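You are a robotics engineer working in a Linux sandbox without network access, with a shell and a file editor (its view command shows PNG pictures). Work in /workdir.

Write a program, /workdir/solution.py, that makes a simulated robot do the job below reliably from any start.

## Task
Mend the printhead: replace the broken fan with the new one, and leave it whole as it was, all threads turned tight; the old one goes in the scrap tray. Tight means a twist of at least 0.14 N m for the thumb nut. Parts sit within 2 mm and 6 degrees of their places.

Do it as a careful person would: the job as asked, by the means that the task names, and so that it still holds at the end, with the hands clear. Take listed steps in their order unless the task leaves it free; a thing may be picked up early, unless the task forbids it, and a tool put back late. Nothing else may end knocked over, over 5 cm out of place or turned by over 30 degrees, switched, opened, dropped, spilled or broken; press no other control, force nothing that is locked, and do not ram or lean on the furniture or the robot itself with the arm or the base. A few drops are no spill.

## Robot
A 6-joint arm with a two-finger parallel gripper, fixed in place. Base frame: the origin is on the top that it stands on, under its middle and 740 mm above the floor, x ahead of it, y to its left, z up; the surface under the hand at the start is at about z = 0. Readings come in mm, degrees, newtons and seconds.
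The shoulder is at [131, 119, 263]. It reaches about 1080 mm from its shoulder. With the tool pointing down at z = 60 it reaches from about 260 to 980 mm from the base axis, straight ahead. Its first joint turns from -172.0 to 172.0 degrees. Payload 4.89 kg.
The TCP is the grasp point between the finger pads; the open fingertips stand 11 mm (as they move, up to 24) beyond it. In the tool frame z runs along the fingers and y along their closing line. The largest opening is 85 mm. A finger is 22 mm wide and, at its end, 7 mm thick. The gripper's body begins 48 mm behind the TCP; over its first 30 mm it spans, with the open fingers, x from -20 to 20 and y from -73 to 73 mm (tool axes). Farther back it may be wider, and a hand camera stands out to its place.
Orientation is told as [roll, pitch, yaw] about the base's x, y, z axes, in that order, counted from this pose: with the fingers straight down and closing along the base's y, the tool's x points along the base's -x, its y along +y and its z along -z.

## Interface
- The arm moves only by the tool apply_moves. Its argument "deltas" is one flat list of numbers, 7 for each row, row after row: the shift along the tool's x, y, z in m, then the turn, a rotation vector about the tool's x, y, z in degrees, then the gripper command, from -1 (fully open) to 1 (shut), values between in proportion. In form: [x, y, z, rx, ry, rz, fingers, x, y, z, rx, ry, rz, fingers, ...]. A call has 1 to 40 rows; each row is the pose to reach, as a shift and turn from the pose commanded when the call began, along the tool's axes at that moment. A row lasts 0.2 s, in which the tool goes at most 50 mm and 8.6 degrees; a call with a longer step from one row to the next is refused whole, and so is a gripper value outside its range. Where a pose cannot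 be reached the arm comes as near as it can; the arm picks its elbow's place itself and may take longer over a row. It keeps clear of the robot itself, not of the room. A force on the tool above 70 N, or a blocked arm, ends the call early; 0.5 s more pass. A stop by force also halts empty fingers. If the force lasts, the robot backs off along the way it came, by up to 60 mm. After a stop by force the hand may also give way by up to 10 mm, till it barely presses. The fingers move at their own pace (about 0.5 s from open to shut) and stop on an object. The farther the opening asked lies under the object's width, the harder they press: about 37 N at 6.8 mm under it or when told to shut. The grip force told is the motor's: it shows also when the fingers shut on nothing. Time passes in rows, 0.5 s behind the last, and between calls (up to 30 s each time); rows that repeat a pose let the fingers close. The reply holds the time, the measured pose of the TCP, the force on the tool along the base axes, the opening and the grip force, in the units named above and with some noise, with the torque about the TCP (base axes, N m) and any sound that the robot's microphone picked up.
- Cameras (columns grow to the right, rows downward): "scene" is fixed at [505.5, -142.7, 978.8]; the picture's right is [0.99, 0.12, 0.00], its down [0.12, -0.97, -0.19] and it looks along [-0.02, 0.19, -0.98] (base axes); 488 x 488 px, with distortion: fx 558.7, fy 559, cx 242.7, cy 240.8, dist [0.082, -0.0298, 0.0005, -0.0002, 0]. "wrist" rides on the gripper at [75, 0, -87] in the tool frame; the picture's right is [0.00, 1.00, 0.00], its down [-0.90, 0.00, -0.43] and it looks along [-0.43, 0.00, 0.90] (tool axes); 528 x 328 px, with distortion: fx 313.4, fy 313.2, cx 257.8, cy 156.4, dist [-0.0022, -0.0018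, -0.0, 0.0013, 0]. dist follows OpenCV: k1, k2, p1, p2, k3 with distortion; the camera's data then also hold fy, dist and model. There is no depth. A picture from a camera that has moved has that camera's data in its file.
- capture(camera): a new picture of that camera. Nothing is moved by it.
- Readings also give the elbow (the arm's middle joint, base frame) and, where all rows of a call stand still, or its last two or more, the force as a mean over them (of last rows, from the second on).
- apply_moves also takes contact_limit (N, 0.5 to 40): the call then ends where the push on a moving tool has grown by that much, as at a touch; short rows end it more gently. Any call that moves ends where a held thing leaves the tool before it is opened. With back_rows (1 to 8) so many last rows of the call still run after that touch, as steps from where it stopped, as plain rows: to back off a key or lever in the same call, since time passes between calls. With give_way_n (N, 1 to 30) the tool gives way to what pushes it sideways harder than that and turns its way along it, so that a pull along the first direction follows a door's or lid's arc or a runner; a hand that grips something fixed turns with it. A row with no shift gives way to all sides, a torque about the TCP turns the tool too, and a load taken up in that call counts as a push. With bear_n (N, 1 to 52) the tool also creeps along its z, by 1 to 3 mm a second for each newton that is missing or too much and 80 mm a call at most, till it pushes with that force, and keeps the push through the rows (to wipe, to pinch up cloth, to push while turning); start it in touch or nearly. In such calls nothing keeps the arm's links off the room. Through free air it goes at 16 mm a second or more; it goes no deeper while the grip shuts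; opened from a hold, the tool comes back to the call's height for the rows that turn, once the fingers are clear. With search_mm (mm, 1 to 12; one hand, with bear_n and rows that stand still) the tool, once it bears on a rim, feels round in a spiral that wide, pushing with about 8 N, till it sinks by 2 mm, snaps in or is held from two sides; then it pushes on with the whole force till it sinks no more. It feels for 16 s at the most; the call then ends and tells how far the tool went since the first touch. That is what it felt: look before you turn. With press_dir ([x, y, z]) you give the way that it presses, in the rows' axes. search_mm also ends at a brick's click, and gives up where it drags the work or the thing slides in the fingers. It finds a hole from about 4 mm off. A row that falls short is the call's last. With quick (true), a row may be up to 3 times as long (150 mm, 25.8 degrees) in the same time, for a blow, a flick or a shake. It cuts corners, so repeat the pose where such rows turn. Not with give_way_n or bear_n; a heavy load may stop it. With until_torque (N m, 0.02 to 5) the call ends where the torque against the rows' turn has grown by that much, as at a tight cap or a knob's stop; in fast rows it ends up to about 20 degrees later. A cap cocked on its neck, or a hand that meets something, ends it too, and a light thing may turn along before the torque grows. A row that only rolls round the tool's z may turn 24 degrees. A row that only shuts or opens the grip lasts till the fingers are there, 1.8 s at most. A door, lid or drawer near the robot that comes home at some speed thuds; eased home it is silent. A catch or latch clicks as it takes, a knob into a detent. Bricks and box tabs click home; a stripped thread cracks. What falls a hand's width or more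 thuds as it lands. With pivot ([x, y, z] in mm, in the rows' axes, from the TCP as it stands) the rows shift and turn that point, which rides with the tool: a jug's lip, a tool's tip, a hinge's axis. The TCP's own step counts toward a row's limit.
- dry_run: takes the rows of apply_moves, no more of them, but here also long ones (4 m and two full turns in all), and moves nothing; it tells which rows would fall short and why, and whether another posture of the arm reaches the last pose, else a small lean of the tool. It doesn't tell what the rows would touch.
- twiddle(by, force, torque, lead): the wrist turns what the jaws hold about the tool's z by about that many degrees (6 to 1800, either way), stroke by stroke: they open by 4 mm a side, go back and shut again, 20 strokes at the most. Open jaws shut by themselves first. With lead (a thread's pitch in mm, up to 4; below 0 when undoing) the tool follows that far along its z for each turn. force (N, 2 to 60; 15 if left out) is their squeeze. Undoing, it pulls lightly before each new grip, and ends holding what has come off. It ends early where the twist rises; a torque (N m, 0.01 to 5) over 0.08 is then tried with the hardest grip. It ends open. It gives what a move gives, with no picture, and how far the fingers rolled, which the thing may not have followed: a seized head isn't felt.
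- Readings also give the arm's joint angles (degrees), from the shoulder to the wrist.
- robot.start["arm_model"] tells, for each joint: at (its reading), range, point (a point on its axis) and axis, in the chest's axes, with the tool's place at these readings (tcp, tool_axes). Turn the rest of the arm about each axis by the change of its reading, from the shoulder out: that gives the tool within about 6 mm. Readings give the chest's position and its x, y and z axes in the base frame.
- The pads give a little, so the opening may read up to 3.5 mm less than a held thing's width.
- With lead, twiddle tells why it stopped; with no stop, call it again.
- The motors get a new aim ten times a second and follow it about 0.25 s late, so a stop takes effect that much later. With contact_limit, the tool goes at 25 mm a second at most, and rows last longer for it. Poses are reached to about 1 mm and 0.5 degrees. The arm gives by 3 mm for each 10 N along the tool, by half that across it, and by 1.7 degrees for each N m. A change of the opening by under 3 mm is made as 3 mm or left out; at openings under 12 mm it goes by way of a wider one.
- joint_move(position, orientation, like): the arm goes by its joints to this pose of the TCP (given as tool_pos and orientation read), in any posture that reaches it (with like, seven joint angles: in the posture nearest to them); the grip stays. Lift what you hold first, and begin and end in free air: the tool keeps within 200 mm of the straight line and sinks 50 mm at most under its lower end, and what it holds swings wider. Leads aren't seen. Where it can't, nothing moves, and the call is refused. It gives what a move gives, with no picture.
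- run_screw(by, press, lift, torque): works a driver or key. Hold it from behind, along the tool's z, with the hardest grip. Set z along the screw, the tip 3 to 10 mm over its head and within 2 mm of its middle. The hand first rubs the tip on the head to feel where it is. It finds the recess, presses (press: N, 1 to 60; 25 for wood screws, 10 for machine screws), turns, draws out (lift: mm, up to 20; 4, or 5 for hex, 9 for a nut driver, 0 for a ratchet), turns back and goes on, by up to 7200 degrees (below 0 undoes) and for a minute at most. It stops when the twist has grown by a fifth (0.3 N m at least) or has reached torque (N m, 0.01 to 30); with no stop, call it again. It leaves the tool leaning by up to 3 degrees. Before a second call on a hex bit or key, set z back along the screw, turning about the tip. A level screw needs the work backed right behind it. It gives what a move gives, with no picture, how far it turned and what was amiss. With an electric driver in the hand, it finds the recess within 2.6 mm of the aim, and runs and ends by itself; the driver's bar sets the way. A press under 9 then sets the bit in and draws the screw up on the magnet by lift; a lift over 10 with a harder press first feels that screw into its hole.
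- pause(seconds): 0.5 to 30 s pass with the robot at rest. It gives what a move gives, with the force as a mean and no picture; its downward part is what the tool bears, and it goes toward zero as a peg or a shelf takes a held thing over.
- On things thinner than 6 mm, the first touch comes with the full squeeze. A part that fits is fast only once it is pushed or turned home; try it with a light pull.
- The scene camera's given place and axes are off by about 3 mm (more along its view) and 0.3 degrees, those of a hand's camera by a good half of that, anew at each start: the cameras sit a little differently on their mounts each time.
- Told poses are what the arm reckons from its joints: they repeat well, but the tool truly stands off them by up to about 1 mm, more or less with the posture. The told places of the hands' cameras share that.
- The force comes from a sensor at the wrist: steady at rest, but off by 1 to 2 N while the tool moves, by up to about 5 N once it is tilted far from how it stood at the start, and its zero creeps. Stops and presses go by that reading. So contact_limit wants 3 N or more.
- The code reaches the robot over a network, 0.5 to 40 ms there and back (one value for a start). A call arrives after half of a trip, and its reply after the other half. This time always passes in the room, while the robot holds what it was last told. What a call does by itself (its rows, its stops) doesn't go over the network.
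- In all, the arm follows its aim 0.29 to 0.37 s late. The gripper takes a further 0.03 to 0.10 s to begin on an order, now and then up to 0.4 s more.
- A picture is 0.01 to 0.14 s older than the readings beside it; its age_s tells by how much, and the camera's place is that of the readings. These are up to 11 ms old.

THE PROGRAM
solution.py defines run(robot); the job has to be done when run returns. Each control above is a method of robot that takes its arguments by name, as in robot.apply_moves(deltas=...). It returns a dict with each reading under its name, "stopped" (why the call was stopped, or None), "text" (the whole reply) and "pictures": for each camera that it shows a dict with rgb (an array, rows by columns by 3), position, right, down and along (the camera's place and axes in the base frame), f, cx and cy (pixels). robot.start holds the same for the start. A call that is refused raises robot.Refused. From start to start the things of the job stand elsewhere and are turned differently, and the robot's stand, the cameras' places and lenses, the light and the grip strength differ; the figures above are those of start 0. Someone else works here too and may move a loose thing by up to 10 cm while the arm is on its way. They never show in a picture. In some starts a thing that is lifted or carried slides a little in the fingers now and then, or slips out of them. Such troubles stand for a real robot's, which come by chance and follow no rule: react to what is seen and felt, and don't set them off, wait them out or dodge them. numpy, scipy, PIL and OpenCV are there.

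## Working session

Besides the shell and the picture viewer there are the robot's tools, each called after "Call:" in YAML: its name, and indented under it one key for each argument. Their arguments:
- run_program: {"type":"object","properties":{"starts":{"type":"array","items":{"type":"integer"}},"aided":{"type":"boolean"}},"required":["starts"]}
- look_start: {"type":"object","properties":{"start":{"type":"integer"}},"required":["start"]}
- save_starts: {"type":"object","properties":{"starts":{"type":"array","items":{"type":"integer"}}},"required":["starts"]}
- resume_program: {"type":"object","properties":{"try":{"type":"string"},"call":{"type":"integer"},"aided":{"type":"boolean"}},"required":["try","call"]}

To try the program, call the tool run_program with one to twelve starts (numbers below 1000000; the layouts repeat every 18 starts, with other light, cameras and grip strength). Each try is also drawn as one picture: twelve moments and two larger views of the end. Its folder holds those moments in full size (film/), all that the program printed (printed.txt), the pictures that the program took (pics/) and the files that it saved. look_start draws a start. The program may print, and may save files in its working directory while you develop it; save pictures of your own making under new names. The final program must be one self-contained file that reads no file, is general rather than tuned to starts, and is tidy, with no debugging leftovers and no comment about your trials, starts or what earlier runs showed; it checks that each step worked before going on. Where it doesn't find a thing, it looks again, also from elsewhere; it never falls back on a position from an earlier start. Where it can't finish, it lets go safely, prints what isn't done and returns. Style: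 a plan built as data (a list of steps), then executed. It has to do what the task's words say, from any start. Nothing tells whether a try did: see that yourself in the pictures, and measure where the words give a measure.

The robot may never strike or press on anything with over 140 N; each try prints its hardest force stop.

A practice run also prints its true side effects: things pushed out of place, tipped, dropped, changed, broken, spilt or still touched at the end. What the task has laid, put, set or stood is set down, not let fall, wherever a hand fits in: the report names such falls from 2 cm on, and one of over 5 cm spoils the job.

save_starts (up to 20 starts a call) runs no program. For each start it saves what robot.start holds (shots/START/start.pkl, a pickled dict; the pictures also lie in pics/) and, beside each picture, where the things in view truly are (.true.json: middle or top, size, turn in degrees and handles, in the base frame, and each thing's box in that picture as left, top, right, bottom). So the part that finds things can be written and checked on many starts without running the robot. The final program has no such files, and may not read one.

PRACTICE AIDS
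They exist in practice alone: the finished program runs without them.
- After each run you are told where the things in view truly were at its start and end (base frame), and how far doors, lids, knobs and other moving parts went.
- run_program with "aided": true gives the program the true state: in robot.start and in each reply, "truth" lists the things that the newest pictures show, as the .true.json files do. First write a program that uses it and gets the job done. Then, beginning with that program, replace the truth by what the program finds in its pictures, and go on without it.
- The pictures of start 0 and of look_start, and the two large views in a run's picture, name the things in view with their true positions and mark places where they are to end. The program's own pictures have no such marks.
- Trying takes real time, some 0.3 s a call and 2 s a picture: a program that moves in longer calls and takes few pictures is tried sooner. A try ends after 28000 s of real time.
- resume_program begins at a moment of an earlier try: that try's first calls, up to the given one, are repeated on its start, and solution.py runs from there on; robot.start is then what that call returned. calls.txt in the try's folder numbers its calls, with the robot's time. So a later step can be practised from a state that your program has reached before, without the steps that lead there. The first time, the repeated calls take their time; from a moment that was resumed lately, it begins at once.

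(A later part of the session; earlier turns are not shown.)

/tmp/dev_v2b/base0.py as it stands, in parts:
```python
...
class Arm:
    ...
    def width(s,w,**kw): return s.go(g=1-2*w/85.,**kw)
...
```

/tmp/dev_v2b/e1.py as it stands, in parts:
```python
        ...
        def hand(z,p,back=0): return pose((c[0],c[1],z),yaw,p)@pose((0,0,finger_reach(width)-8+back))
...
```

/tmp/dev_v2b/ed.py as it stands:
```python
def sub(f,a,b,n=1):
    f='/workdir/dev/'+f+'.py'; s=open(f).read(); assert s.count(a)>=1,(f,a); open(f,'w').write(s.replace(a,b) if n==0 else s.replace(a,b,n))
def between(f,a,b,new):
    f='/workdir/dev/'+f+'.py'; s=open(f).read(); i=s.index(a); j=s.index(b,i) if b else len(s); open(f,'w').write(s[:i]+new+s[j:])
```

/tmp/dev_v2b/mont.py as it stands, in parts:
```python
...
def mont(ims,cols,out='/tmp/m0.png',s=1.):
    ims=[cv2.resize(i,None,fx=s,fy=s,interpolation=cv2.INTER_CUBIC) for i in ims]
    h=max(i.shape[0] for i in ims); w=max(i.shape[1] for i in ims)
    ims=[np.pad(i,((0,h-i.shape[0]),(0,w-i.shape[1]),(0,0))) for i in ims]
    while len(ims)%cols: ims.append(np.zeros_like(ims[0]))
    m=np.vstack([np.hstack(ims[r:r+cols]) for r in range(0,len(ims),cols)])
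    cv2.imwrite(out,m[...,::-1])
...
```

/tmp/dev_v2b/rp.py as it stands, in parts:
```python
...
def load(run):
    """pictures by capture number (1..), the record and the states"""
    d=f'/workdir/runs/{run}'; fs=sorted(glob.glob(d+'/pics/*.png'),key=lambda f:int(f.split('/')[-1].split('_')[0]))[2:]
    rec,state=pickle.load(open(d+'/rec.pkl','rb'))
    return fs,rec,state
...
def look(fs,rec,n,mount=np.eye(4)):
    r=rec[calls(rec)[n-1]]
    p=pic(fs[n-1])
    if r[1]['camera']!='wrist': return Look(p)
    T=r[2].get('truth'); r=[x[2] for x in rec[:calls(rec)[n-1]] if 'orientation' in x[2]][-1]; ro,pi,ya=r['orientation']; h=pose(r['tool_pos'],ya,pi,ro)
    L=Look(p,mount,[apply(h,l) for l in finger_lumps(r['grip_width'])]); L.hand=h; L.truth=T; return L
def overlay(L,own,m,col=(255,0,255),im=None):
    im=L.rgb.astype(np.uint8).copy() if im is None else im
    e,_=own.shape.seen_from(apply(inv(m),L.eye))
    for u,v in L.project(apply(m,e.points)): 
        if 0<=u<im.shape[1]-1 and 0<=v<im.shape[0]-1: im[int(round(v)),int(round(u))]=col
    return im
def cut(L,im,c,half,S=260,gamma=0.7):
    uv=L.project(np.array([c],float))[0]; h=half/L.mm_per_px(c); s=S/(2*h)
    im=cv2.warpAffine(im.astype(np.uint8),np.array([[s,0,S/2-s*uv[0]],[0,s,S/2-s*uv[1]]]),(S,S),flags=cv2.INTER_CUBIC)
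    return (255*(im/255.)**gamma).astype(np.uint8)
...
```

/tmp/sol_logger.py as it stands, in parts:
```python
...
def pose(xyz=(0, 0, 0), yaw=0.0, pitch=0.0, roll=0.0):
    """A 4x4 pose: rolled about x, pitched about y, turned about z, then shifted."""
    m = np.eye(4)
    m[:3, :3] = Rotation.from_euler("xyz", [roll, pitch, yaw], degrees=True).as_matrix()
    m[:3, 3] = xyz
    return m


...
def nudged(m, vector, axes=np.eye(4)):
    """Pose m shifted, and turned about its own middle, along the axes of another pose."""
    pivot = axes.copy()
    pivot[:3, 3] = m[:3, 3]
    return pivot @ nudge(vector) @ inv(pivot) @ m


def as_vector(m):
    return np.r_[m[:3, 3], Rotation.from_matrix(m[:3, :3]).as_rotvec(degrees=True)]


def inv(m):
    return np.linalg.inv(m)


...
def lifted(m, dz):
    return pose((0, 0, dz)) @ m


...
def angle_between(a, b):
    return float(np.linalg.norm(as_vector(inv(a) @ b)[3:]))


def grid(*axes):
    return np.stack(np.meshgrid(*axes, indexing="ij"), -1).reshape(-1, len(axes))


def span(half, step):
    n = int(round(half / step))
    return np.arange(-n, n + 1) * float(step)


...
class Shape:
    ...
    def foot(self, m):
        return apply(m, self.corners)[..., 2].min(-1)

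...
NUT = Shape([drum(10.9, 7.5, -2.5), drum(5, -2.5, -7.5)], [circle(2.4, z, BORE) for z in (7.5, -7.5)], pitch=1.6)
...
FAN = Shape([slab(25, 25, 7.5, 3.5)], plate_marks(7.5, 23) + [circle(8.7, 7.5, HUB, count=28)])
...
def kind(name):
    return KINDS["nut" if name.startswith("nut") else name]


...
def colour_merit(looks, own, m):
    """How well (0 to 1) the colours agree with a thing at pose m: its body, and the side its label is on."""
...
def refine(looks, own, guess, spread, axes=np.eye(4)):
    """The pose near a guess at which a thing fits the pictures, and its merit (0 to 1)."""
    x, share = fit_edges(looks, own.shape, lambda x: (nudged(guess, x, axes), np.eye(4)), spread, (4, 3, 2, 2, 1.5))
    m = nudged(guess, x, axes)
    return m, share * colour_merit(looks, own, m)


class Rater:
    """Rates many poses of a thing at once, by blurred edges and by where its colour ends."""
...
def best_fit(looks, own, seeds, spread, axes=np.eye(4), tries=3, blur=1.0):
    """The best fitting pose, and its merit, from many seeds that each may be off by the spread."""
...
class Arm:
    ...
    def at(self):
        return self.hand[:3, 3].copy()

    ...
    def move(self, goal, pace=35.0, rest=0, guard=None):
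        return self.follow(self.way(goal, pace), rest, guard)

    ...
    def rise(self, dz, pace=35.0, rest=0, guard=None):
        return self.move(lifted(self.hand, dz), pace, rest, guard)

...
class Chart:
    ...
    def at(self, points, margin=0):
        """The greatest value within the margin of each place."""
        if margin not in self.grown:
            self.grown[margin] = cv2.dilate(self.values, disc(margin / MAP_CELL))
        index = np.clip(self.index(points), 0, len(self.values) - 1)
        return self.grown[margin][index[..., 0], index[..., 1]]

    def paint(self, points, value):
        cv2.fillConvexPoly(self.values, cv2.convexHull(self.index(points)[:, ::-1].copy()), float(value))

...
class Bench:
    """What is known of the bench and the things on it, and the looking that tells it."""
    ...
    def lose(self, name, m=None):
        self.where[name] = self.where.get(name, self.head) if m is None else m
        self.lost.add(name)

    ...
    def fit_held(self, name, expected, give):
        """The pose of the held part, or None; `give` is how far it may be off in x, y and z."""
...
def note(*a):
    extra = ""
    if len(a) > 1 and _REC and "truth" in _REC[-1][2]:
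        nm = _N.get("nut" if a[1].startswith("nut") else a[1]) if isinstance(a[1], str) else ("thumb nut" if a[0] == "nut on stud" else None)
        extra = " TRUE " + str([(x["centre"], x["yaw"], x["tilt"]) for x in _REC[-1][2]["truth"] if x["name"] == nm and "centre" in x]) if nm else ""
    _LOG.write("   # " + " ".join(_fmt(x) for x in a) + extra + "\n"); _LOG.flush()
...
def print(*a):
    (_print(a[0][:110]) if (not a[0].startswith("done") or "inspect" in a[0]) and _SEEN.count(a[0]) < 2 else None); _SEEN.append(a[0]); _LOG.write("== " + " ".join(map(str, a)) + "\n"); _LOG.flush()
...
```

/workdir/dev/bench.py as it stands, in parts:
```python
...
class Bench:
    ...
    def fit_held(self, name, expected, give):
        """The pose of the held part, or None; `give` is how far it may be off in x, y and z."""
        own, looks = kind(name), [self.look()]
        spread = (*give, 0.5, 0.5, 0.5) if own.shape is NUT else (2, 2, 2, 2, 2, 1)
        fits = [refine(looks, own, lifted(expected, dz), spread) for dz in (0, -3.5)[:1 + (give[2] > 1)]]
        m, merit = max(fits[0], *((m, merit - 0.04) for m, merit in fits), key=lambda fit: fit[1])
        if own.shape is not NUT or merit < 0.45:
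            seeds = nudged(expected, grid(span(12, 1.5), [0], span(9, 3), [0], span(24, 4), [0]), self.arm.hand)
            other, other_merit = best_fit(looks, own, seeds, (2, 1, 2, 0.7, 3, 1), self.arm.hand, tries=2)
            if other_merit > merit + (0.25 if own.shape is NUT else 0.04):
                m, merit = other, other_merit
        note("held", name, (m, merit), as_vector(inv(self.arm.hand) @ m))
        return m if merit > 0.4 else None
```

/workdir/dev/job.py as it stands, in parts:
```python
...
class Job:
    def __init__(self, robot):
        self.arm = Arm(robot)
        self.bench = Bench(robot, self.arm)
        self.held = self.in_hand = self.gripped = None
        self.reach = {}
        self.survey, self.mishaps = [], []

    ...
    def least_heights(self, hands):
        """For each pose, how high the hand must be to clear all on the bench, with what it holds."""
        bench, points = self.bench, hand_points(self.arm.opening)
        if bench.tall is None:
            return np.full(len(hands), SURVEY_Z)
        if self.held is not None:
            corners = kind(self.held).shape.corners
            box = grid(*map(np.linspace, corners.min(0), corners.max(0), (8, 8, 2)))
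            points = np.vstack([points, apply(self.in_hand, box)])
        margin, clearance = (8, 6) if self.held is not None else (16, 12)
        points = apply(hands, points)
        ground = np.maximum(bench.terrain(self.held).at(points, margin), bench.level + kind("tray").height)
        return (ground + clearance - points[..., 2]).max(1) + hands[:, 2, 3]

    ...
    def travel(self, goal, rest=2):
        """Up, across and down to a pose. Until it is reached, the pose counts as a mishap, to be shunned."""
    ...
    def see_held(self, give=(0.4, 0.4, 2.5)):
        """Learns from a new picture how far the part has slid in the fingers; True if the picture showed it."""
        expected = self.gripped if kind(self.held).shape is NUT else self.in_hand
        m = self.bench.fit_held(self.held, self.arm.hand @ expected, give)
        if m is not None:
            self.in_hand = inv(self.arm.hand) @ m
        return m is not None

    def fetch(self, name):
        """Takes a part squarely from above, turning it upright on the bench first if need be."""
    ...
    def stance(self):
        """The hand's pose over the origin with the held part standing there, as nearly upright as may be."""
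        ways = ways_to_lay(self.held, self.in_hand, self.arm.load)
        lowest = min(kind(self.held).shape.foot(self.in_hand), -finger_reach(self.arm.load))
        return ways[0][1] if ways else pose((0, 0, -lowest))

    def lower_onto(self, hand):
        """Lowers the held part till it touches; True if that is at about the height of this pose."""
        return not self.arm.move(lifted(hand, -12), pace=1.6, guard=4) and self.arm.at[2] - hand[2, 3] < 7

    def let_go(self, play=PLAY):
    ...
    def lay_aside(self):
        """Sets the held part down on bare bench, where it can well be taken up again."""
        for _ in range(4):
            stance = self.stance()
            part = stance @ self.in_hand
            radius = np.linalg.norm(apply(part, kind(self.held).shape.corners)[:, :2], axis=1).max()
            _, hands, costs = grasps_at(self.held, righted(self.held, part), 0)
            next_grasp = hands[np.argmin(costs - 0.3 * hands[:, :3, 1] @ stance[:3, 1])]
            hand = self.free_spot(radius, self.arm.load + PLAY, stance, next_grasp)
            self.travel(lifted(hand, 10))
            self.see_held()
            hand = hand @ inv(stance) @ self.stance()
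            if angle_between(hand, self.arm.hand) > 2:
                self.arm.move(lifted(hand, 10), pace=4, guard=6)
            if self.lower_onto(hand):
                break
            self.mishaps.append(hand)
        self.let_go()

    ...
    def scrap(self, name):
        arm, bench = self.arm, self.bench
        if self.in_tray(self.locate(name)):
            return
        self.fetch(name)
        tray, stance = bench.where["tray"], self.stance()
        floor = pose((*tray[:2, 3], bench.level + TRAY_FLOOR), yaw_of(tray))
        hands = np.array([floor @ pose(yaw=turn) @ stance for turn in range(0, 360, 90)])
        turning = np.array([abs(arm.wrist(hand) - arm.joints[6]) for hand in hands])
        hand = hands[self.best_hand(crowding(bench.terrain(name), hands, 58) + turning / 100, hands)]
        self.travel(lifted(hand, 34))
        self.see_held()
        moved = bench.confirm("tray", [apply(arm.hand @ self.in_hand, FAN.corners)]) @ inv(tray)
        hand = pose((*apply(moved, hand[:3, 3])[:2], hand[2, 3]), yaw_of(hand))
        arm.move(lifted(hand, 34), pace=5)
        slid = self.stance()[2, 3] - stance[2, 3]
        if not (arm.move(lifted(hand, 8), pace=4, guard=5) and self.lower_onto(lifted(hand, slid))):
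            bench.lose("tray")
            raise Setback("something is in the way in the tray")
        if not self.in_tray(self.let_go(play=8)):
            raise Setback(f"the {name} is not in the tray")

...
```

```bash
cd /workdir/dev; cat > a.py <<'E'
from rp import *
fs,rec,st=load('030_start62')
s=st['put the broken fan in the scrap tray']
ims=[]
for n in (37,38,39):
    L=look(fs,rec,n,s['mount']); ims.append((255*(L.rgb/255.)**0.7).astype(np.uint8))
cv2.imwrite('/tmp/m0.png',np.vstack(ims[:2])[...,::-1])
E
python3 a.py; cat mont.py; cat shapes.py | sed -n 1,139p
```

```text
import pickle,cv2,numpy as np,sys
def mont(ims,cols,out='/tmp/m0.png',s=1.):
    ims=[cv2.resize(i,None,fx=s,fy=s,interpolation=cv2.INTER_CUBIC) for i in ims]
    h=max(i.shape[0] for i in ims); w=max(i.shape[1] for i in ims)
    ims=[np.pad(i,((0,h-i.shape[0]),(0,w-i.shape[1]),(0,0))) for i in ims]
    while len(ims)%cols: ims.append(np.zeros_like(ims[0]))
    m=np.vstack([np.hstack(ims[r:r+cols]) for r in range(0,len(ims),cols)])
    cv2.imwrite(out,m[...,::-1])
if __name__=='__main__':
    L=pickle.load(open(sys.argv[1]+'/log.pkl','rb'))
    print([t for t,r in L])
    sel=eval(sys.argv[2]) if len(sys.argv)>2 else range(len(L))
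    s=float(sys.argv[3]) if len(sys.argv)>3 else 1.
    ims=[]
    for i in sel:
        t,r=L[i]; im=list(r['pictures'].values())[0]['rgb'].copy()
        cv2.putText(im,f'{i} {t}',(3,14),0,.45,(255,255,0),1); ims.append(im)
    mont(ims,3 if s<=1 else 2,s=s)
from geo import *
#--
# ---------------------------------------------------------------- shapes
# A part's frame lies in its middle, z towards the face that is on top in the printhead.
# The head's frame lies on the bench under the stack, with x towards the duct's spout.

HOLES = [(20, 20), (-20, -20), (20, -20), (-20, 20)]
STUDS = HOLES[:2]
NUTS = {"nut 1": STUDS[0], "nut 2": STUDS[1]}
STUD_TOP = 91.0
ROUND, SHARP, BORE, RIM, HUB, BAR = range(6)

# For each edge point: its direction, the normals of the two faces that meet there, the way out and its sort.
Edges = namedtuple("Edges", "points along left right out sort")


def pick(edges, keep):
    return Edges(*(column[keep] for column in edges))


def joined(many):
    return Edges(*map(np.concatenate, zip(*many)))


def carried(m, edges):
    return Edges(apply(m, edges.points), *(column @ m[:3, :3].T for column in edges[1:5]), edges.sort)


def hull_edges(hull, pitch):
    rows = []
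    for face, (corners, neighbours) in enumerate(zip(hull.simplices, hull.neighbors)):
        for k, other in enumerate(neighbours):
            left, right = hull.equations[[face, other], :3]
            if other > face and left @ right < 0.9999:
                a, b = hull.points[np.delete(corners, k)]
                count = max(1, round(np.linalg.norm(b - a) / pitch))
                rows += [(a + (b - a) * (n + 0.5) / count, unit(b - a), left, right, unit(left + right),
                          SHARP if left @ right < 0.75 else ROUND) for n in range(count)]
    return Edges(*map(np.array, zip(*rows)))


def circle(radius, z, sort, middle=(0, 0), count=12):
    """A round mark on a face."""
    out, face = ring(1, count=count), np.tile((0, 0, np.sign(z)), (count, 1))
    return Edges(ring(radius, z, count, middle), np.cross(face, out), face, face, out, np.full(count, sort))


def drum(radius, top, bottom):
    return np.vstack([ring(radius, top, 36), ring(radius, bottom, 36)])


def slab(half_x, half_y, half_z, rounding):
    corner = ring(rounding, count=12)[:4, :2] + (half_x - rounding, half_y - rounding)
    return np.array([(sx * x, sy * y, sz * half_z) for x, y in corner for sx, sy, sz in grid(*[(1, -1)] * 3)])


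class Shape:
    """Convex lumps, given by their corners, with marks on their faces."""

    def __init__(self, lumps, marks=(), pitch=2.2):
        self.lumps, self.marks = lumps, marks
        self.corners = np.vstack(lumps)
        hulls = [ConvexHull(lump) for lump in lumps]
        self.planes = [hull.equations for hull in hulls]
        edges = joined([*(hull_edges(hull, pitch) for hull in hulls), *marks])
        touching = sum((edges.points @ planes[:, :3].T + planes[:, 3]).max(1) < 0.1 for planes in self.planes)
        self.edges = pick(edges, touching < 2)

    def foot(self, m):
        return apply(m, self.corners)[..., 2].min(-1)

    def seen_from(self, eye):
        """The edges that an eye at this place of the shape's frame sees, and which of them bound the shape."""
        sight = unit(eye - self.edges.points)
        seen, bounding = facing(self.edges, sight)
        for planes in self.planes:
            height = self.edges.points @ planes[:, :3].T + planes[:, 3]
            rate = sight @ planes[:, :3].T + 1e-9
            enter = np.where(rate < 0, -height / rate, 0).max(1)
            leave = np.where(rate > 0, -height / rate, np.inf).min(1)
            seen &= (height.max(1) < 0.1) | (leave < enter)
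        return pick(self.edges, seen), bounding[seen]


def facing(edges, sight):
    left, right = (sight * edges.left).sum(-1), (sight * edges.right).sum(-1)
    bounding = ((left > 0) != (right > 0)) & (edges.sort <= SHARP)
    least = np.where(edges.sort == SHARP, 0.0, 0.35)
    return np.where(edges.sort == ROUND, bounding, np.maximum(left, right) > least), bounding


def plate_marks(half_z, opening):
    return [mark for z in (half_z, -half_z) for mark in
            [circle(2.5, z, BORE, hole) for hole in HOLES] + [circle(opening, z, RIM, count=48)]]


def guard_bars():
    x, y, side, face = grid(span(7.5, 2.5), (-10.87, -3.63, 3.63, 10.87), (1, -1), (1, -1)).T
    ahead, aside, up = (np.outer(factor, axis) for factor, axis in zip((1 + 0 * x, side, face), np.eye(3)))
    return Edges(np.column_stack([x, y + 1.05 * side, 3 * face]), ahead, up, up, aside, np.full(len(x), BAR))


SPOUT = np.array([(x, side * y, z) for x, y, z in ((26.95, 16, 7), (34, 16, 7), (46, 14, -7), (26.95, 14, -7))
                  for side in (1, -1)])
NUT = Shape([drum(10.9, 7.5, -2.5), drum(5, -2.5, -7.5)], [circle(2.4, z, BORE) for z in (7.5, -7.5)], pitch=1.6)
GUARD = Shape([slab(25, 25, 4.5, 3)], plate_marks(4.5, 16.5) + [guard_bars()])
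DUCT = Shape([slab(27, 27, 7, 3), SPOUT], plate_marks(7, 16.5))
FAN = Shape([slab(25, 25, 7.5, 3.5)], plate_marks(7.5, 23) + [circle(8.7, 7.5, HUB, count=28)])
TRAY = Shape([grid((55, -55), (60, -60), (15, -15))], pitch=5)

# colour: its body's; label: that of the sticker on its top; area: the patch it makes in a picture (mm2);
# width: across the grip; period: the turn after which it is the same; seat: its middle's height in the head;
# middle: the middle of its bulk.
Kind = namedtuple("Kind", "shape colour label area width height period seat middle", defaults=[pose()])
KINDS = {
    "nut": Kind(NUT, "brass", None, (150, 1300), 22, 15, 15, 91.5, pose((0, 0, 2.5))),
    "guard": Kind(GUARD, "white", None, (350, 5000), 50, 9, 180, 79.5),
    "duct": Kind(DUCT, "teal", None, (600, 7000), 54, 14, 360, 68.0),
    "old fan": Kind(FAN, "tan", "red", (600, 5500), 50, 15, 90, 53.5),
    "new fan": Kind(FAN, "black", "green", (600, 6500), 50, 15, 90, 53.5),
    "tray": Kind(TRAY, "red", None, (4000, 26000), 110, 30, 180, 0.0),
}
FLIP = pose(roll=180)


def kind(name):
    return KINDS["nut" if name.startswith("nut") else name]


def righted(name, m):
    """The guard is the same on both faces, so it is never upside down."""
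    return m @ FLIP if name == "guard" and tilt_of(m) > 90 else m


def head_top():
    """The guard and both nuts as one shape, in the head's frame."""
    parts = [(GUARD, pose((0, 0, kind("guard").seat)))] + [(NUT, pose((*stud, kind("nut").seat))) for stud in STUDS]
    return Shape([apply(m, lump) for shape, m in parts for lump in shape.lumps],
                 [carried(m, mark) for shape, m in parts for mark in shape.marks])
```

View /tmp/m0.png

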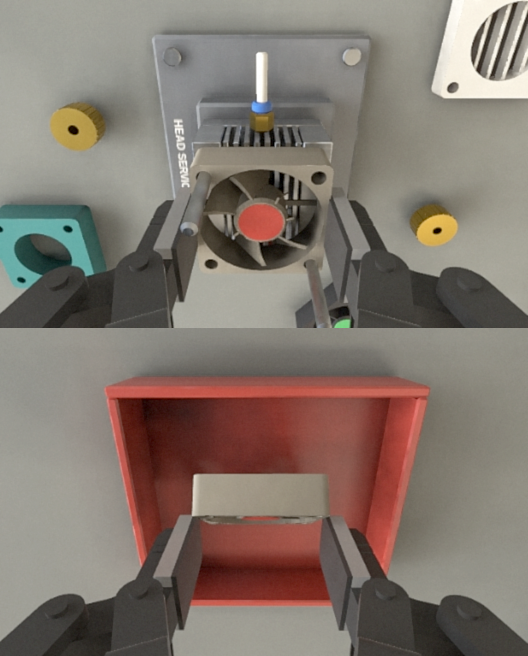

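```bash
cd /workdir/dev; cat geo.py | sed -n 1,180p; cat ed.py build.py
```

```text
"""Replaces the broken fan of a printhead.

The printhead, the scrap tray and the new fan are found by their colours and measured by fitting
their edges to pictures from the wrist camera. The thumb nuts, the guard and the duct are laid
aside, the fans are swapped, and the stack is built up again and tightened. PLAN, at the end of
the file, lists the steps. Each step checks its result, and after a setback it is tried afresh.
"""
import copy
import functools
import itertools
import math
from collections import namedtuple

import cv2
import numpy as np
from scipy import ndimage
from scipy.spatial import ConvexHull
from scipy.spatial.transform import Rotation


# ---------------------------------------------------------------- geometry (mm, degrees)

def wrap(angle, period=360.0):
    return (angle + period / 2) % period - period / 2


def pose(xyz=(0, 0, 0), yaw=0.0, pitch=0.0, roll=0.0):
    """A 4x4 pose: rolled about x, pitched about y, turned about z, then shifted."""
    m = np.eye(4)
    m[:3, :3] = Rotation.from_euler("xyz", [roll, pitch, yaw], degrees=True).as_matrix()
    m[:3, 3] = xyz
    return m


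def nudge(vector):
    """The pose made of a shift and a rotation vector; also many at once."""
    vector = np.asarray(vector, float)
    flat = vector.reshape(-1, 6)
    m = np.tile(np.eye(4), (len(flat), 1, 1))
    m[:, :3, :3] = Rotation.from_rotvec(flat[:, 3:], degrees=True).as_matrix()
    m[:, :3, 3] = flat[:, :3]
    return m.reshape(vector.shape[:-1] + (4, 4))


def nudged(m, vector, axes=np.eye(4)):
    """Pose m shifted, and turned about its own middle, along the axes of another pose."""
    pivot = axes.copy()
    pivot[:3, 3] = m[:3, 3]
    return pivot @ nudge(vector) @ inv(pivot) @ m


def as_vector(m):
    return np.r_[m[:3, 3], Rotation.from_matrix(m[:3, :3]).as_rotvec(degrees=True)]


def inv(m):
    return np.linalg.inv(m)


def apply(m, points):
    """Points carried by a pose, or by each of many."""
    shift = m[:3, 3] if m.ndim == 2 else m[:, None, :3, 3]
    return np.asarray(points, float) @ np.swapaxes(m[..., :3, :3], -1, -2) + shift


def unit(vectors):
    return vectors / (np.linalg.norm(vectors, axis=-1, keepdims=True) + 1e-9)


def yaw_of(m):
    return math.degrees(math.atan2(m[1, 0] - m[0, 1], m[0, 0] + m[1, 1]))


def tilt_of(m):
    return math.degrees(math.acos(min(1.0, max(-1.0, m[2, 2]))))


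def lifted(m, dz):
    return pose((0, 0, dz)) @ m


def apart(a, b):
    """Level distance between two poses."""
    return float(np.hypot(*(a[:2, 3] - b[:2, 3])))


def angle_between(a, b):
    return float(np.linalg.norm(as_vector(inv(a) @ b)[3:]))


def grid(*axes):
    return np.stack(np.meshgrid(*axes, indexing="ij"), -1).reshape(-1, len(axes))


def span(half, step):
    n = int(round(half / step))
    return np.arange(-n, n + 1) * float(step)


def ring(radius, z=0.0, count=24, middle=(0, 0)):
    turn = np.linspace(0, 2 * np.pi, count, endpoint=False)
    return np.column_stack([middle[0] + radius * np.cos(turn), middle[1] + radius * np.sin(turn), np.full(count, z)])


def disc(radius):
    size = 2 * max(1, int(round(radius))) + 1
    return cv2.getStructuringElement(cv2.MORPH_ELLIPSE, (size, size))


def opened(mask, radius):
    return cv2.morphologyEx(mask.astype(np.uint8), cv2.MORPH_OPEN, disc(radius))


def closed(mask, radius):
    return cv2.morphologyEx(mask.astype(np.uint8), cv2.MORPH_CLOSE, disc(radius))


def sample(image, uv):
    """Bilinear values of an image at pixel positions of any shape; 0 outside it."""
    flat = np.ascontiguousarray(uv, np.float32).reshape(-1, 2)
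    count = len(flat)
    flat = np.vstack([flat, np.zeros((-count % 1024, 2), np.float32)]).reshape(-1, 1024, 2)
    values = cv2.remap(image, flat, None, cv2.INTER_LINEAR)
    return values.reshape((-1,) + image.shape[2:])[:count].reshape(uv.shape[:-1] + image.shape[2:])


# ---------------------------------------------------------------- pictures

class View:
    """A picture with its camera; `mount` corrects the camera's told pose."""

    def __init__(self, picture, mount=np.eye(4)):
        self.rgb = np.asarray(picture["rgb"], np.float32)
        self.smooth = cv2.GaussianBlur(self.rgb, (0, 0), 0.8)
        self.told = np.eye(4)
        axes = np.column_stack([picture["right"], picture["down"], picture["along"]])
        self.told[:3, :3] = Rotation.from_matrix(axes).as_matrix()
        self.told[:3, 3] = picture["position"]
        self.frame = self.told @ mount
        self.focal = np.array([picture["f"], picture.get("fy", picture["f"])], float)
        self.centre = np.array([picture["cx"], picture["cy"]], float)
        self.dist = np.asarray(picture.get("dist", np.zeros(5)), float)

    @property
    def eye(self):
        return self.frame[:3, 3]

    def _distort(self, xy):
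        k1, k2, p1, p2, k3 = self.dist
        x, y = xy[..., 0], xy[..., 1]
        r2 = np.minimum(x * x + y * y, 1.5)
        radial = 1 + r2 * (k1 + r2 * (k2 + r2 * k3))
        return np.stack([x * radial + 2 * p1 * x * y + p2 * (r2 + 2 * x * x),
                         y * radial + p1 * (r2 + 2 * y * y) + 2 * p2 * x * y], -1)

    def project(self, points, frame=None):
        frame = self.frame if frame is None else frame
        local = (np.asarray(points, float) - frame[:3, 3]) @ frame[:3, :3]
        xy = np.clip(local[..., :2] / np.maximum(local[..., 2:], 1.0), -5, 5)
        return self._distort(xy) * self.focal + self.centre

    def ray(self, uv):
        seen = (np.asarray(uv, float) - self.centre) / self.focal
        xy = seen.copy()
        for _ in range(8):
            xy += seen - self._distort(xy)
        direction = np.concatenate([xy, np.ones(xy.shape[:-1] + (1,))], -1) @ self.frame[:3, :3].T
        return unit(direction)

    def on_level(self, uv, z):
        direction = self.ray(uv)
        return self.eye + direction * ((z - self.eye[2]) / np.minimum(direction[..., 2:], -1e-3))

    def inside(self, uv, margin=2):
        rows, cols = self.rgb.shape[:2]
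        return ((uv[..., 0] > margin) & (uv[..., 0] < cols - 1 - margin)
                & (uv[..., 1] > margin) & (uv[..., 1] < rows - 1 - margin))

    def mm_per_px(self, point):
        return float(np.linalg.norm(np.asarray(point) - self.eye) / self.focal[0])

def sub(f,a,b,n=1):
    f='/workdir/dev/'+f+'.py'; s=open(f).read(); assert s.count(a)>=1,(f,a); open(f,'w').write(s.replace(a,b) if n==0 else s.replace(a,b,n))
def between(f,a,b,new):
    f='/workdir/dev/'+f+'.py'; s=open(f).read(); i=s.index(a); j=s.index(b,i) if b else len(s); open(f,'w').write(s[:i]+new+s[j:])
import sys,re
parts=[open('/workdir/dev/geo.py').read()]
for n in ('shapes','find','arm','bench','grasp','job'):
    parts.append(open(f'/workdir/dev/{n}.py').read().split('#--\n',1)[1])
s='\n\n'.join(parts)
if 'final' in sys.argv:
    s=re.sub(r'^ *note\(.*\)\n','',s,flags=re.M)
else:
    s+=open('/workdir/dev/wrap.py').read()
if 'stop' in sys.argv: s=s.replace('_STOP = False','_STOP = True')
for a in sys.argv:
    if a.startswith('drop='): s=s.replace('_DROP = 0','_DROP = '+a[5:])
open('/workdir/solution.py','w').write(s)
compile(s,'solution.py','exec'); print(len(s.splitlines()),'lines')
```

```bash
cd /workdir/dev; cp -r /workdir/dev /tmp/dev_v3; cat > p1.py <<'E'
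from ed import *
between('bench','''        if own.shape is not NUT or merit < 0.45:''','''        note("held"''','''        slides = grid(span(12, 1.5), [0], span(9, 3), [0], span(24, 4), [0])
        swings = grid(span(24, 2), [0], span(24, 3), [0], span(90, 6), [0])
        searches = [(slides, 0.45, 0.25)] if own.shape is NUT else [(slides, 1.0, 0.04), (swings, 0.5, 0.1)]
        for shifts, enough, lead in searches:
            if merit < enough:
                seeds = nudged(expected, shifts, self.arm.hand)
                fit = best_fit(looks, own, seeds, (2, 1, 2, 0.7, 3, 1), self.arm.hand, tries=2)
                m, merit = fit if fit[1] > merit + lead else (m, merit)
''')
E
python3 p1.py; cat > a.py <<'E'
from rp import *
import time
fs,rec,st=load('030_start62')
s=st['put the broken fan in the scrap tray']
L=look(fs,rec,38,s['mount'])
class A: hand=L.hand
b=Bench(None,A); b.look=lambda:L
builtins.note=lambda *a:print(a[0],as_vector(a[2][0]),a[2][1],a[3])
t=time.time()
m=b.fit_held('old fan',L.hand@pose((-.75,-.19,-16.95)),(0.4,0.4,2.5)); print(time.time()-t)
print([x for x in L.truth if 'broken' in x['name']])
if m is not None: mont([cut(L,overlay(L,kind('old fan'),m),m[:3,3],50,500)],1)
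E
python3 a.py
```

```text
held [770.01  82.78  44.41   0.59 -23.84   0.24] 0.43289566776120514 [ -1.46  -0.72 -18.59   0.59 -23.64   0.23]
0.9714884757995605
[{'name': 'broken fan', 'centre': [764.0, 83.0, 29.0], 'size': [50.0, 50.0, 15.0], 'yaw': 0.0, 'tilt': 54, 'foot_top_z': [4.0, 53.0]}]
```

```bash
cd /workdir/dev; cat >> a.py <<'E'
own=kind('old fan'); ims=[]
for p in (54,-54):
    T=pose((764,83,29),0,p)
    r=refine([L],own,T,(2,1,2,.7,3,1),L.hand); print(p,as_vector(r[0]),r[1],colour_merit([L],own,r[0]), Rater([L],own,T[:3,3],1.0)(np.array([T,r[0],m])))
    ims+=[cut(L,overlay(L,own,r[0]),T[:3,3],50,400)]
ims+=[cut(L,overlay(L,own,m),T[:3,3],50,400),cut(L,paint(L,'tan','red'),T[:3,3],50,400)]
mont(ims,2)
E
python3 a.py
```

```text
held [770.01  82.78  44.41   0.59 -23.84   0.24] 0.43289566776120514 [ -1.46  -0.72 -18.59   0.59 -23.64   0.23]
0.8414535522460938
[{'name': 'broken fan', 'centre': [764.0, 83.0, 29.0], 'size': [50.0, 50.0, 15.0], 'yaw': 0.0, 'tilt': 54, 'foot_top_z': [4.0, 53.0]}]
54 [763.38  82.97  29.15  -0.43  53.6   -0.36] 0.9330294728279114 1.0 [0.84 0.97 1.  ]
-54 [763.61  83.87  29.27   0.03 -54.01   0.06] 0.029857277675815252 0.2356521739130435 [0.19 0.19 1.  ]
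```

View /tmp/m0.png

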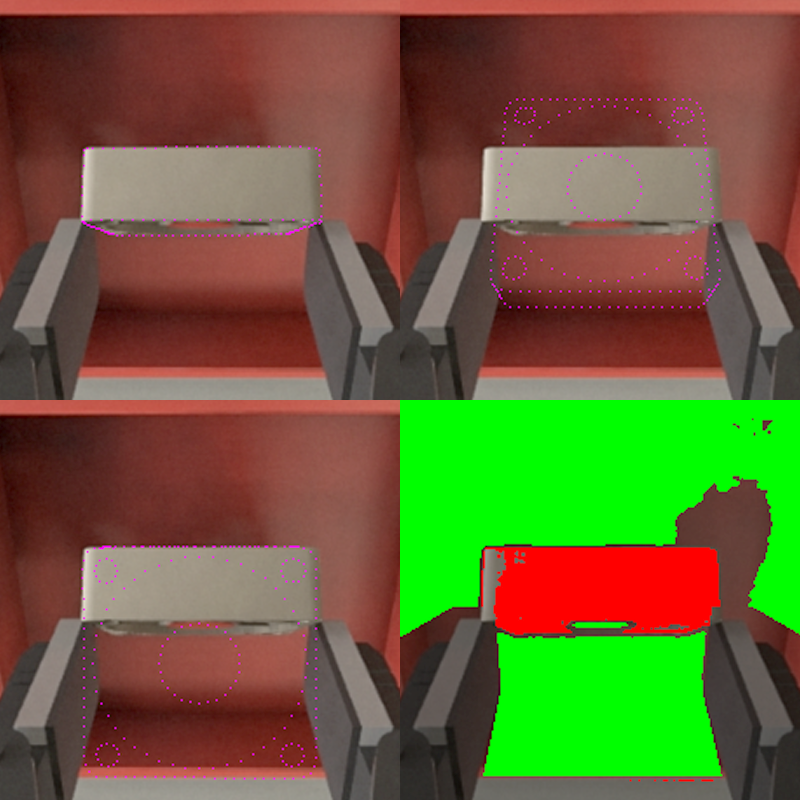

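```bash
cd /workdir; python3 - <<'E'
import glob,re,collections,numpy as np
d=collections.defaultdict(list)
for f in glob.glob('runs/02[1-9]_*/trace.txt')+glob.glob('runs/03*_*/trace.txt'):
    for l in open(f):
        m=re.match(r'   # held (\D+?)( \d)? \[.*merit ([\d.]+)',l)
        if m: d[m[1]].append((float(m[3]),f.split('/')[1],l[10:200]))
for k,v in d.items():
    v.sort(); a=np.array([x[0] for x in v]); print(k,len(a),np.percentile(a,[0,1,5,25,50]))
    for x in v[:4]: print('   ',x[1],x[2].strip())
E
```

```text
nut 619 [0.54 0.64 0.77 0.86 0.91]
    022_start32 nut 2 [611.71 -20.54  17.68] yaw -30.1 tilt 89.9 merit 0.54 [  -0.88    0.22  -25.14   71.55 -123.77  -25.99] TRUE [([521.0, 170.0, 8.0], 87.0, 0), ([612.0, -21.0, 21.0], -61.0, 87)]
    023_start47 nut 2 [ 258.68 -123.85    6.67] yaw -42.4 tilt 0.2 merit 0.57 [  0.56  -0.56 -21.21  -7.87 -19.    44.53]
    021_start19 nut 1 [522.31 240.68   7.19] yaw 120.5 tilt 179.5 merit 0.59 [  -3.9     1.35  -22.95  -18.34 -139.03    6.57] TRUE [([524.0, 240.0, 8.0], 167.0, 180), ([390.0, 110.0, 91.0], 0.0, 0)]
    023_start40 nut 1 [589.93 -69.19  20.14] yaw 89.0 tilt 90.1 merit 0.61 [  1.98   0.91 -23.74 112.15  86.02  51.59]
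guard 329 [0.51   0.7628 0.86   0.92   0.95  ]
    030_start64 guard [267.14 674.27   4.14] yaw -93.8 tilt 0.4 merit 0.51 [ -0.26   0.21 -19.36  -0.11  -0.41  90.31] TRUE [([267.0, 675.0, 5.0], -94.0, 180)]
    022_start34 guard [385.66  37.1    4.8 ] yaw 152.9 tilt 0.3 merit 0.69 [ -0.3   -0.19 -19.29  -0.07   0.24  89.9 ] TRUE [([386.0, 37.0, 5.0], -27.0, 0)]
    021_start21 guard [ 97.2  745.32   4.76] yaw 90.5 tilt 0.2 merit 0.73 [  0.34   0.82 -19.44  -0.37  -0.47  90.05] TRUE [([97.0, 745.0, 5.0], -90.0, 0)]
    021_start21 guard [180.78 790.77  79.53] yaw 90.0 tilt 0.2 merit 0.76 [  0.32   0.67 -19.47  -0.38  -0.57  90.09] TRUE [([180.0, 790.0, 80.0], -90.0, 0)]
duct 361 [0.39 0.81 0.84 0.88 0.9 ]
    022_start18 duct [500.92 -70.02   7.14] yaw 77.8 tilt 180.0 merit 0.39 [   0.11    0.93  -22.43    0.32 -140.19    0.26] TRUE [([499.0, -61.0, 7.0], 95.0, 180)]
    022_start18 duct [420.54 -79.77   7.03] yaw 168.4 tilt 179.9 merit 0.40 [  -0.2     0.6   -22.67    0.02 -139.83    0.15] TRUE [([418.0, -71.0, 7.0], 106.0, 180)]
    022_start27 duct [ 366.83 -442.87   36.44] yaw 136.3 tilt 89.5 merit 0.80 [  -2.05   -0.28  -23.52 -162.48    0.01  -76.81] TRUE [([368.0, -444.0, 46.0], 167.0, 90)]
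    022_start27 duct [ 356.28 -472.85   17.05] yaw 135.0 tilt 0.3 merit 0.81 [ -0.5    0.14 -21.72  61.34   0.14 169.11] TRUE [([351.0, -467.0, 17.0], 135.0, 0)]
old fan 121 [0.34  0.672 0.71  0.77  0.84 ]
    030_start62 old fan [770.3   83.87  44.06] yaw 0.2 tilt 25.0 merit 0.34 [ -1.16   0.37 -18.94   0.38 -24.83   0.21] TRUE [([764.0, 83.0, 29.0], 0.0, 54)]
    023_start46 old fan [178.41 689.64  53.1 ] yaw -90.2 tilt 0.3 merit 0.67 [  0.56   0.69 -16.8    0.11  -0.33 179.95]
    021_start19 old fan [409.39 131.11  53.82] yaw 0.1 tilt 0.2 merit 0.68 [  0.26   1.01 -16.08   0.11   0.31   0.46] TRUE [([410.0, 130.0, 54.0], 0.0, 0)]
    023_start44 old fan [510.08  79.63  54.17] yaw -0.1 tilt 0.4 merit 0.69 [  0.28   0.2  -15.63   0.31  -0.01   0.21]
new fan 235 [0.58   0.6134 0.667  0.74   0.78  ]
    030_start66 new fan [180.73 789.83  53.34] yaw -0.0 tilt 0.6 merit 0.58 [ -0.4   -0.8  -16.86   0.19  -0.5  -90.11] TRUE [([180.0, 790.0, 54.0], 0.0, 0)]
    030_start61 new fan [ 488.71 -232.55   52.85] yaw -45.3 tilt 0.4 merit 0.59 [ -0.42   0.82 -17.45  -0.42  -0.74  -0.41] TRUE [([488.0, -233.0, 54.0], 45.0, 1)]
    030_start74 new fan [ 179.99 -460.05   53.13] yaw -90.0 tilt 0.4 merit 0.61 [  1.19   0.09 -16.85  -0.16  -1.13   0.15] TRUE [([180.0, -460.0, 54.0], 0.0, 1)]
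    024_start58 new fan [510.45  79.85  53.45] yaw 0.3 tilt 0.1 merit 0.62 [ -0.61  -0.48 -16.26  -0.07  -0.41   0.36]
```

```bash
cd /workdir/dev; cat > p1.py <<'E'
from ed import *
between('bench','''        searches = [(slides''','''        note("held"''','''        searches = [(slides, 2, 0.45, 0.25)] if own.shape is NUT else [(slides, 2, 1.0, 0.04), (swings, 6, 0.55, 0.1)]
        for shifts, tries, enough, lead in searches:
            if merit < enough:
                seeds = nudged(expected, shifts, self.arm.hand)
                fit = best_fit(looks, own, seeds, (2, 1, 2, 0.7, 3, 1), self.arm.hand, tries)
                m, merit = fit if fit[1] > merit + lead else (m, merit)
''')
sub('bench','return m if merit > 0.4 else None','return m if merit > 0.46 else None')
sub('job','''        self.held = self.in_hand = self.gripped = None
''','''        self.held = self.in_hand = self.gripped = None
        self.sag = 0.0
''')
sub('job','''        margin, clearance = (8, 6) if self.held is not None else (16, 12)
''','''        margin, clearance = (8 + self.sag / 2, 6 + self.sag) if self.held is not None else (16, 12)
''')
sub('job','''        """Learns from a new picture how far the part has slid in the fingers; True if the picture showed it."""
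''','''        """Learns from a new picture how far the part has slid in the fingers; True if the picture showed it.

        A part that does not show may sag by most of its width.
        """
''')
sub('job','''            self.in_hand = inv(self.arm.hand) @ m
        return m is not None
''','''            self.in_hand = inv(self.arm.hand) @ m
        self.sag = 0.7 * kind(self.held).width * (m is None)
        return m is not None
''')
sub('job','''        return not self.arm.move(lifted(hand, -12), pace=1.6, guard=4) and self.arm.at[2] - hand[2, 3] < 7
''','''        touched = not self.arm.move(lifted(hand, -12), pace=1.6, guard=4)
        return touched and self.arm.at[2] - hand[2, 3] < 7 + self.sag
''')
sub('job','''            self.travel(lifted(hand, 10))
            self.see_held()
            hand = hand @ inv(stance) @ self.stance()
            if angle_between(hand, self.arm.hand) > 2:
                self.arm.move(lifted(hand, 10), pace=4, guard=6)
''','''            self.travel(lifted(hand, 10 + self.sag))
            self.see_held()
            hand = hand @ inv(stance) @ self.stance()
            if angle_between(hand, self.arm.hand) > 2:
                self.arm.move(lifted(hand, 10 + self.sag), pace=4, guard=6)
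''')
between('job','''        arm.move(lifted(hand, 34), pace=5)
''','''            bench.lose("tray")''','''        arm.move(lifted(hand, 34), pace=5)
        hand = lifted(hand, floor[2, 3] - FAN.foot(hand @ self.in_hand))
        arm.rise(min(0.0, hand[2, 3] + 8 - arm.at[2]), pace=4, guard=5)
        if not self.lower_onto(hand):
''')
sub('job','''        if self.held is not None:
            self.lay_aside()

    def withdraw''','''        if self.held is not None:
            self.see_held()
            self.lay_aside()

    def withdraw''')
E
python3 p1.py; python3 a.py | head -3; grep -n "def scrap" -A 24 job.py
```

```text
held [758.81  82.65  26.44  -1.01  66.14  -1.47] 0.8850927948951721 [-12.72  -0.85 -36.52  -1.01  66.34  -1.47]
0.9817795753479004
[{'name': 'broken fan', 'centre': [764.0, 83.0, 29.0], 'size': [50.0, 50.0, 15.0], 'yaw': 0.0, 'tilt': 54, 'foot_top_z': [4.0, 53.0]}]
444:    def scrap(self, name):
445-        arm, bench = self.arm, self.bench
446-        if self.in_tray(self.locate(name)):
447-            return
448-        self.fetch(name)
449-        tray, stance = bench.where["tray"], self.stance()
450-        floor = pose((*tray[:2, 3], bench.level + TRAY_FLOOR), yaw_of(tray))
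451-        hands = np.array([floor @ pose(yaw=turn) @ stance for turn in range(0, 360, 90)])
452-        turning = np.array([abs(arm.wrist(hand) - arm.joints[6]) for hand in hands])
453-        hand = hands[self.best_hand(crowding(bench.terrain(name), hands, 58) + turning / 100, hands)]
454-        self.travel(lifted(hand, 34))
455-        self.see_held()
456-        moved = bench.confirm("tray", [apply(arm.hand @ self.in_hand, FAN.corners)]) @ inv(tray)
457-        hand = pose((*apply(moved, hand[:3, 3])[:2], hand[2, 3]), yaw_of(hand))
458-        arm.move(lifted(hand, 34), pace=5)
459-        hand = lifted(hand, floor[2, 3] - FAN.foot(hand @ self.in_hand))
460-        arm.rise(min(0.0, hand[2, 3] + 8 - arm.at[2]), pace=4, guard=5)
461-        if not self.lower_onto(hand):
462-            bench.lose("tray")
463-            raise Setback("something is in the way in the tray")
464-        if not self.in_tray(self.let_go(play=8)):
465-            raise Setback(f"the {name} is not in the tray")
466-
467-    # -- putting together
468-
```

```bash
cd /workdir; python3 dev/build.py drop=0.2
```

```text
1874 lines
```

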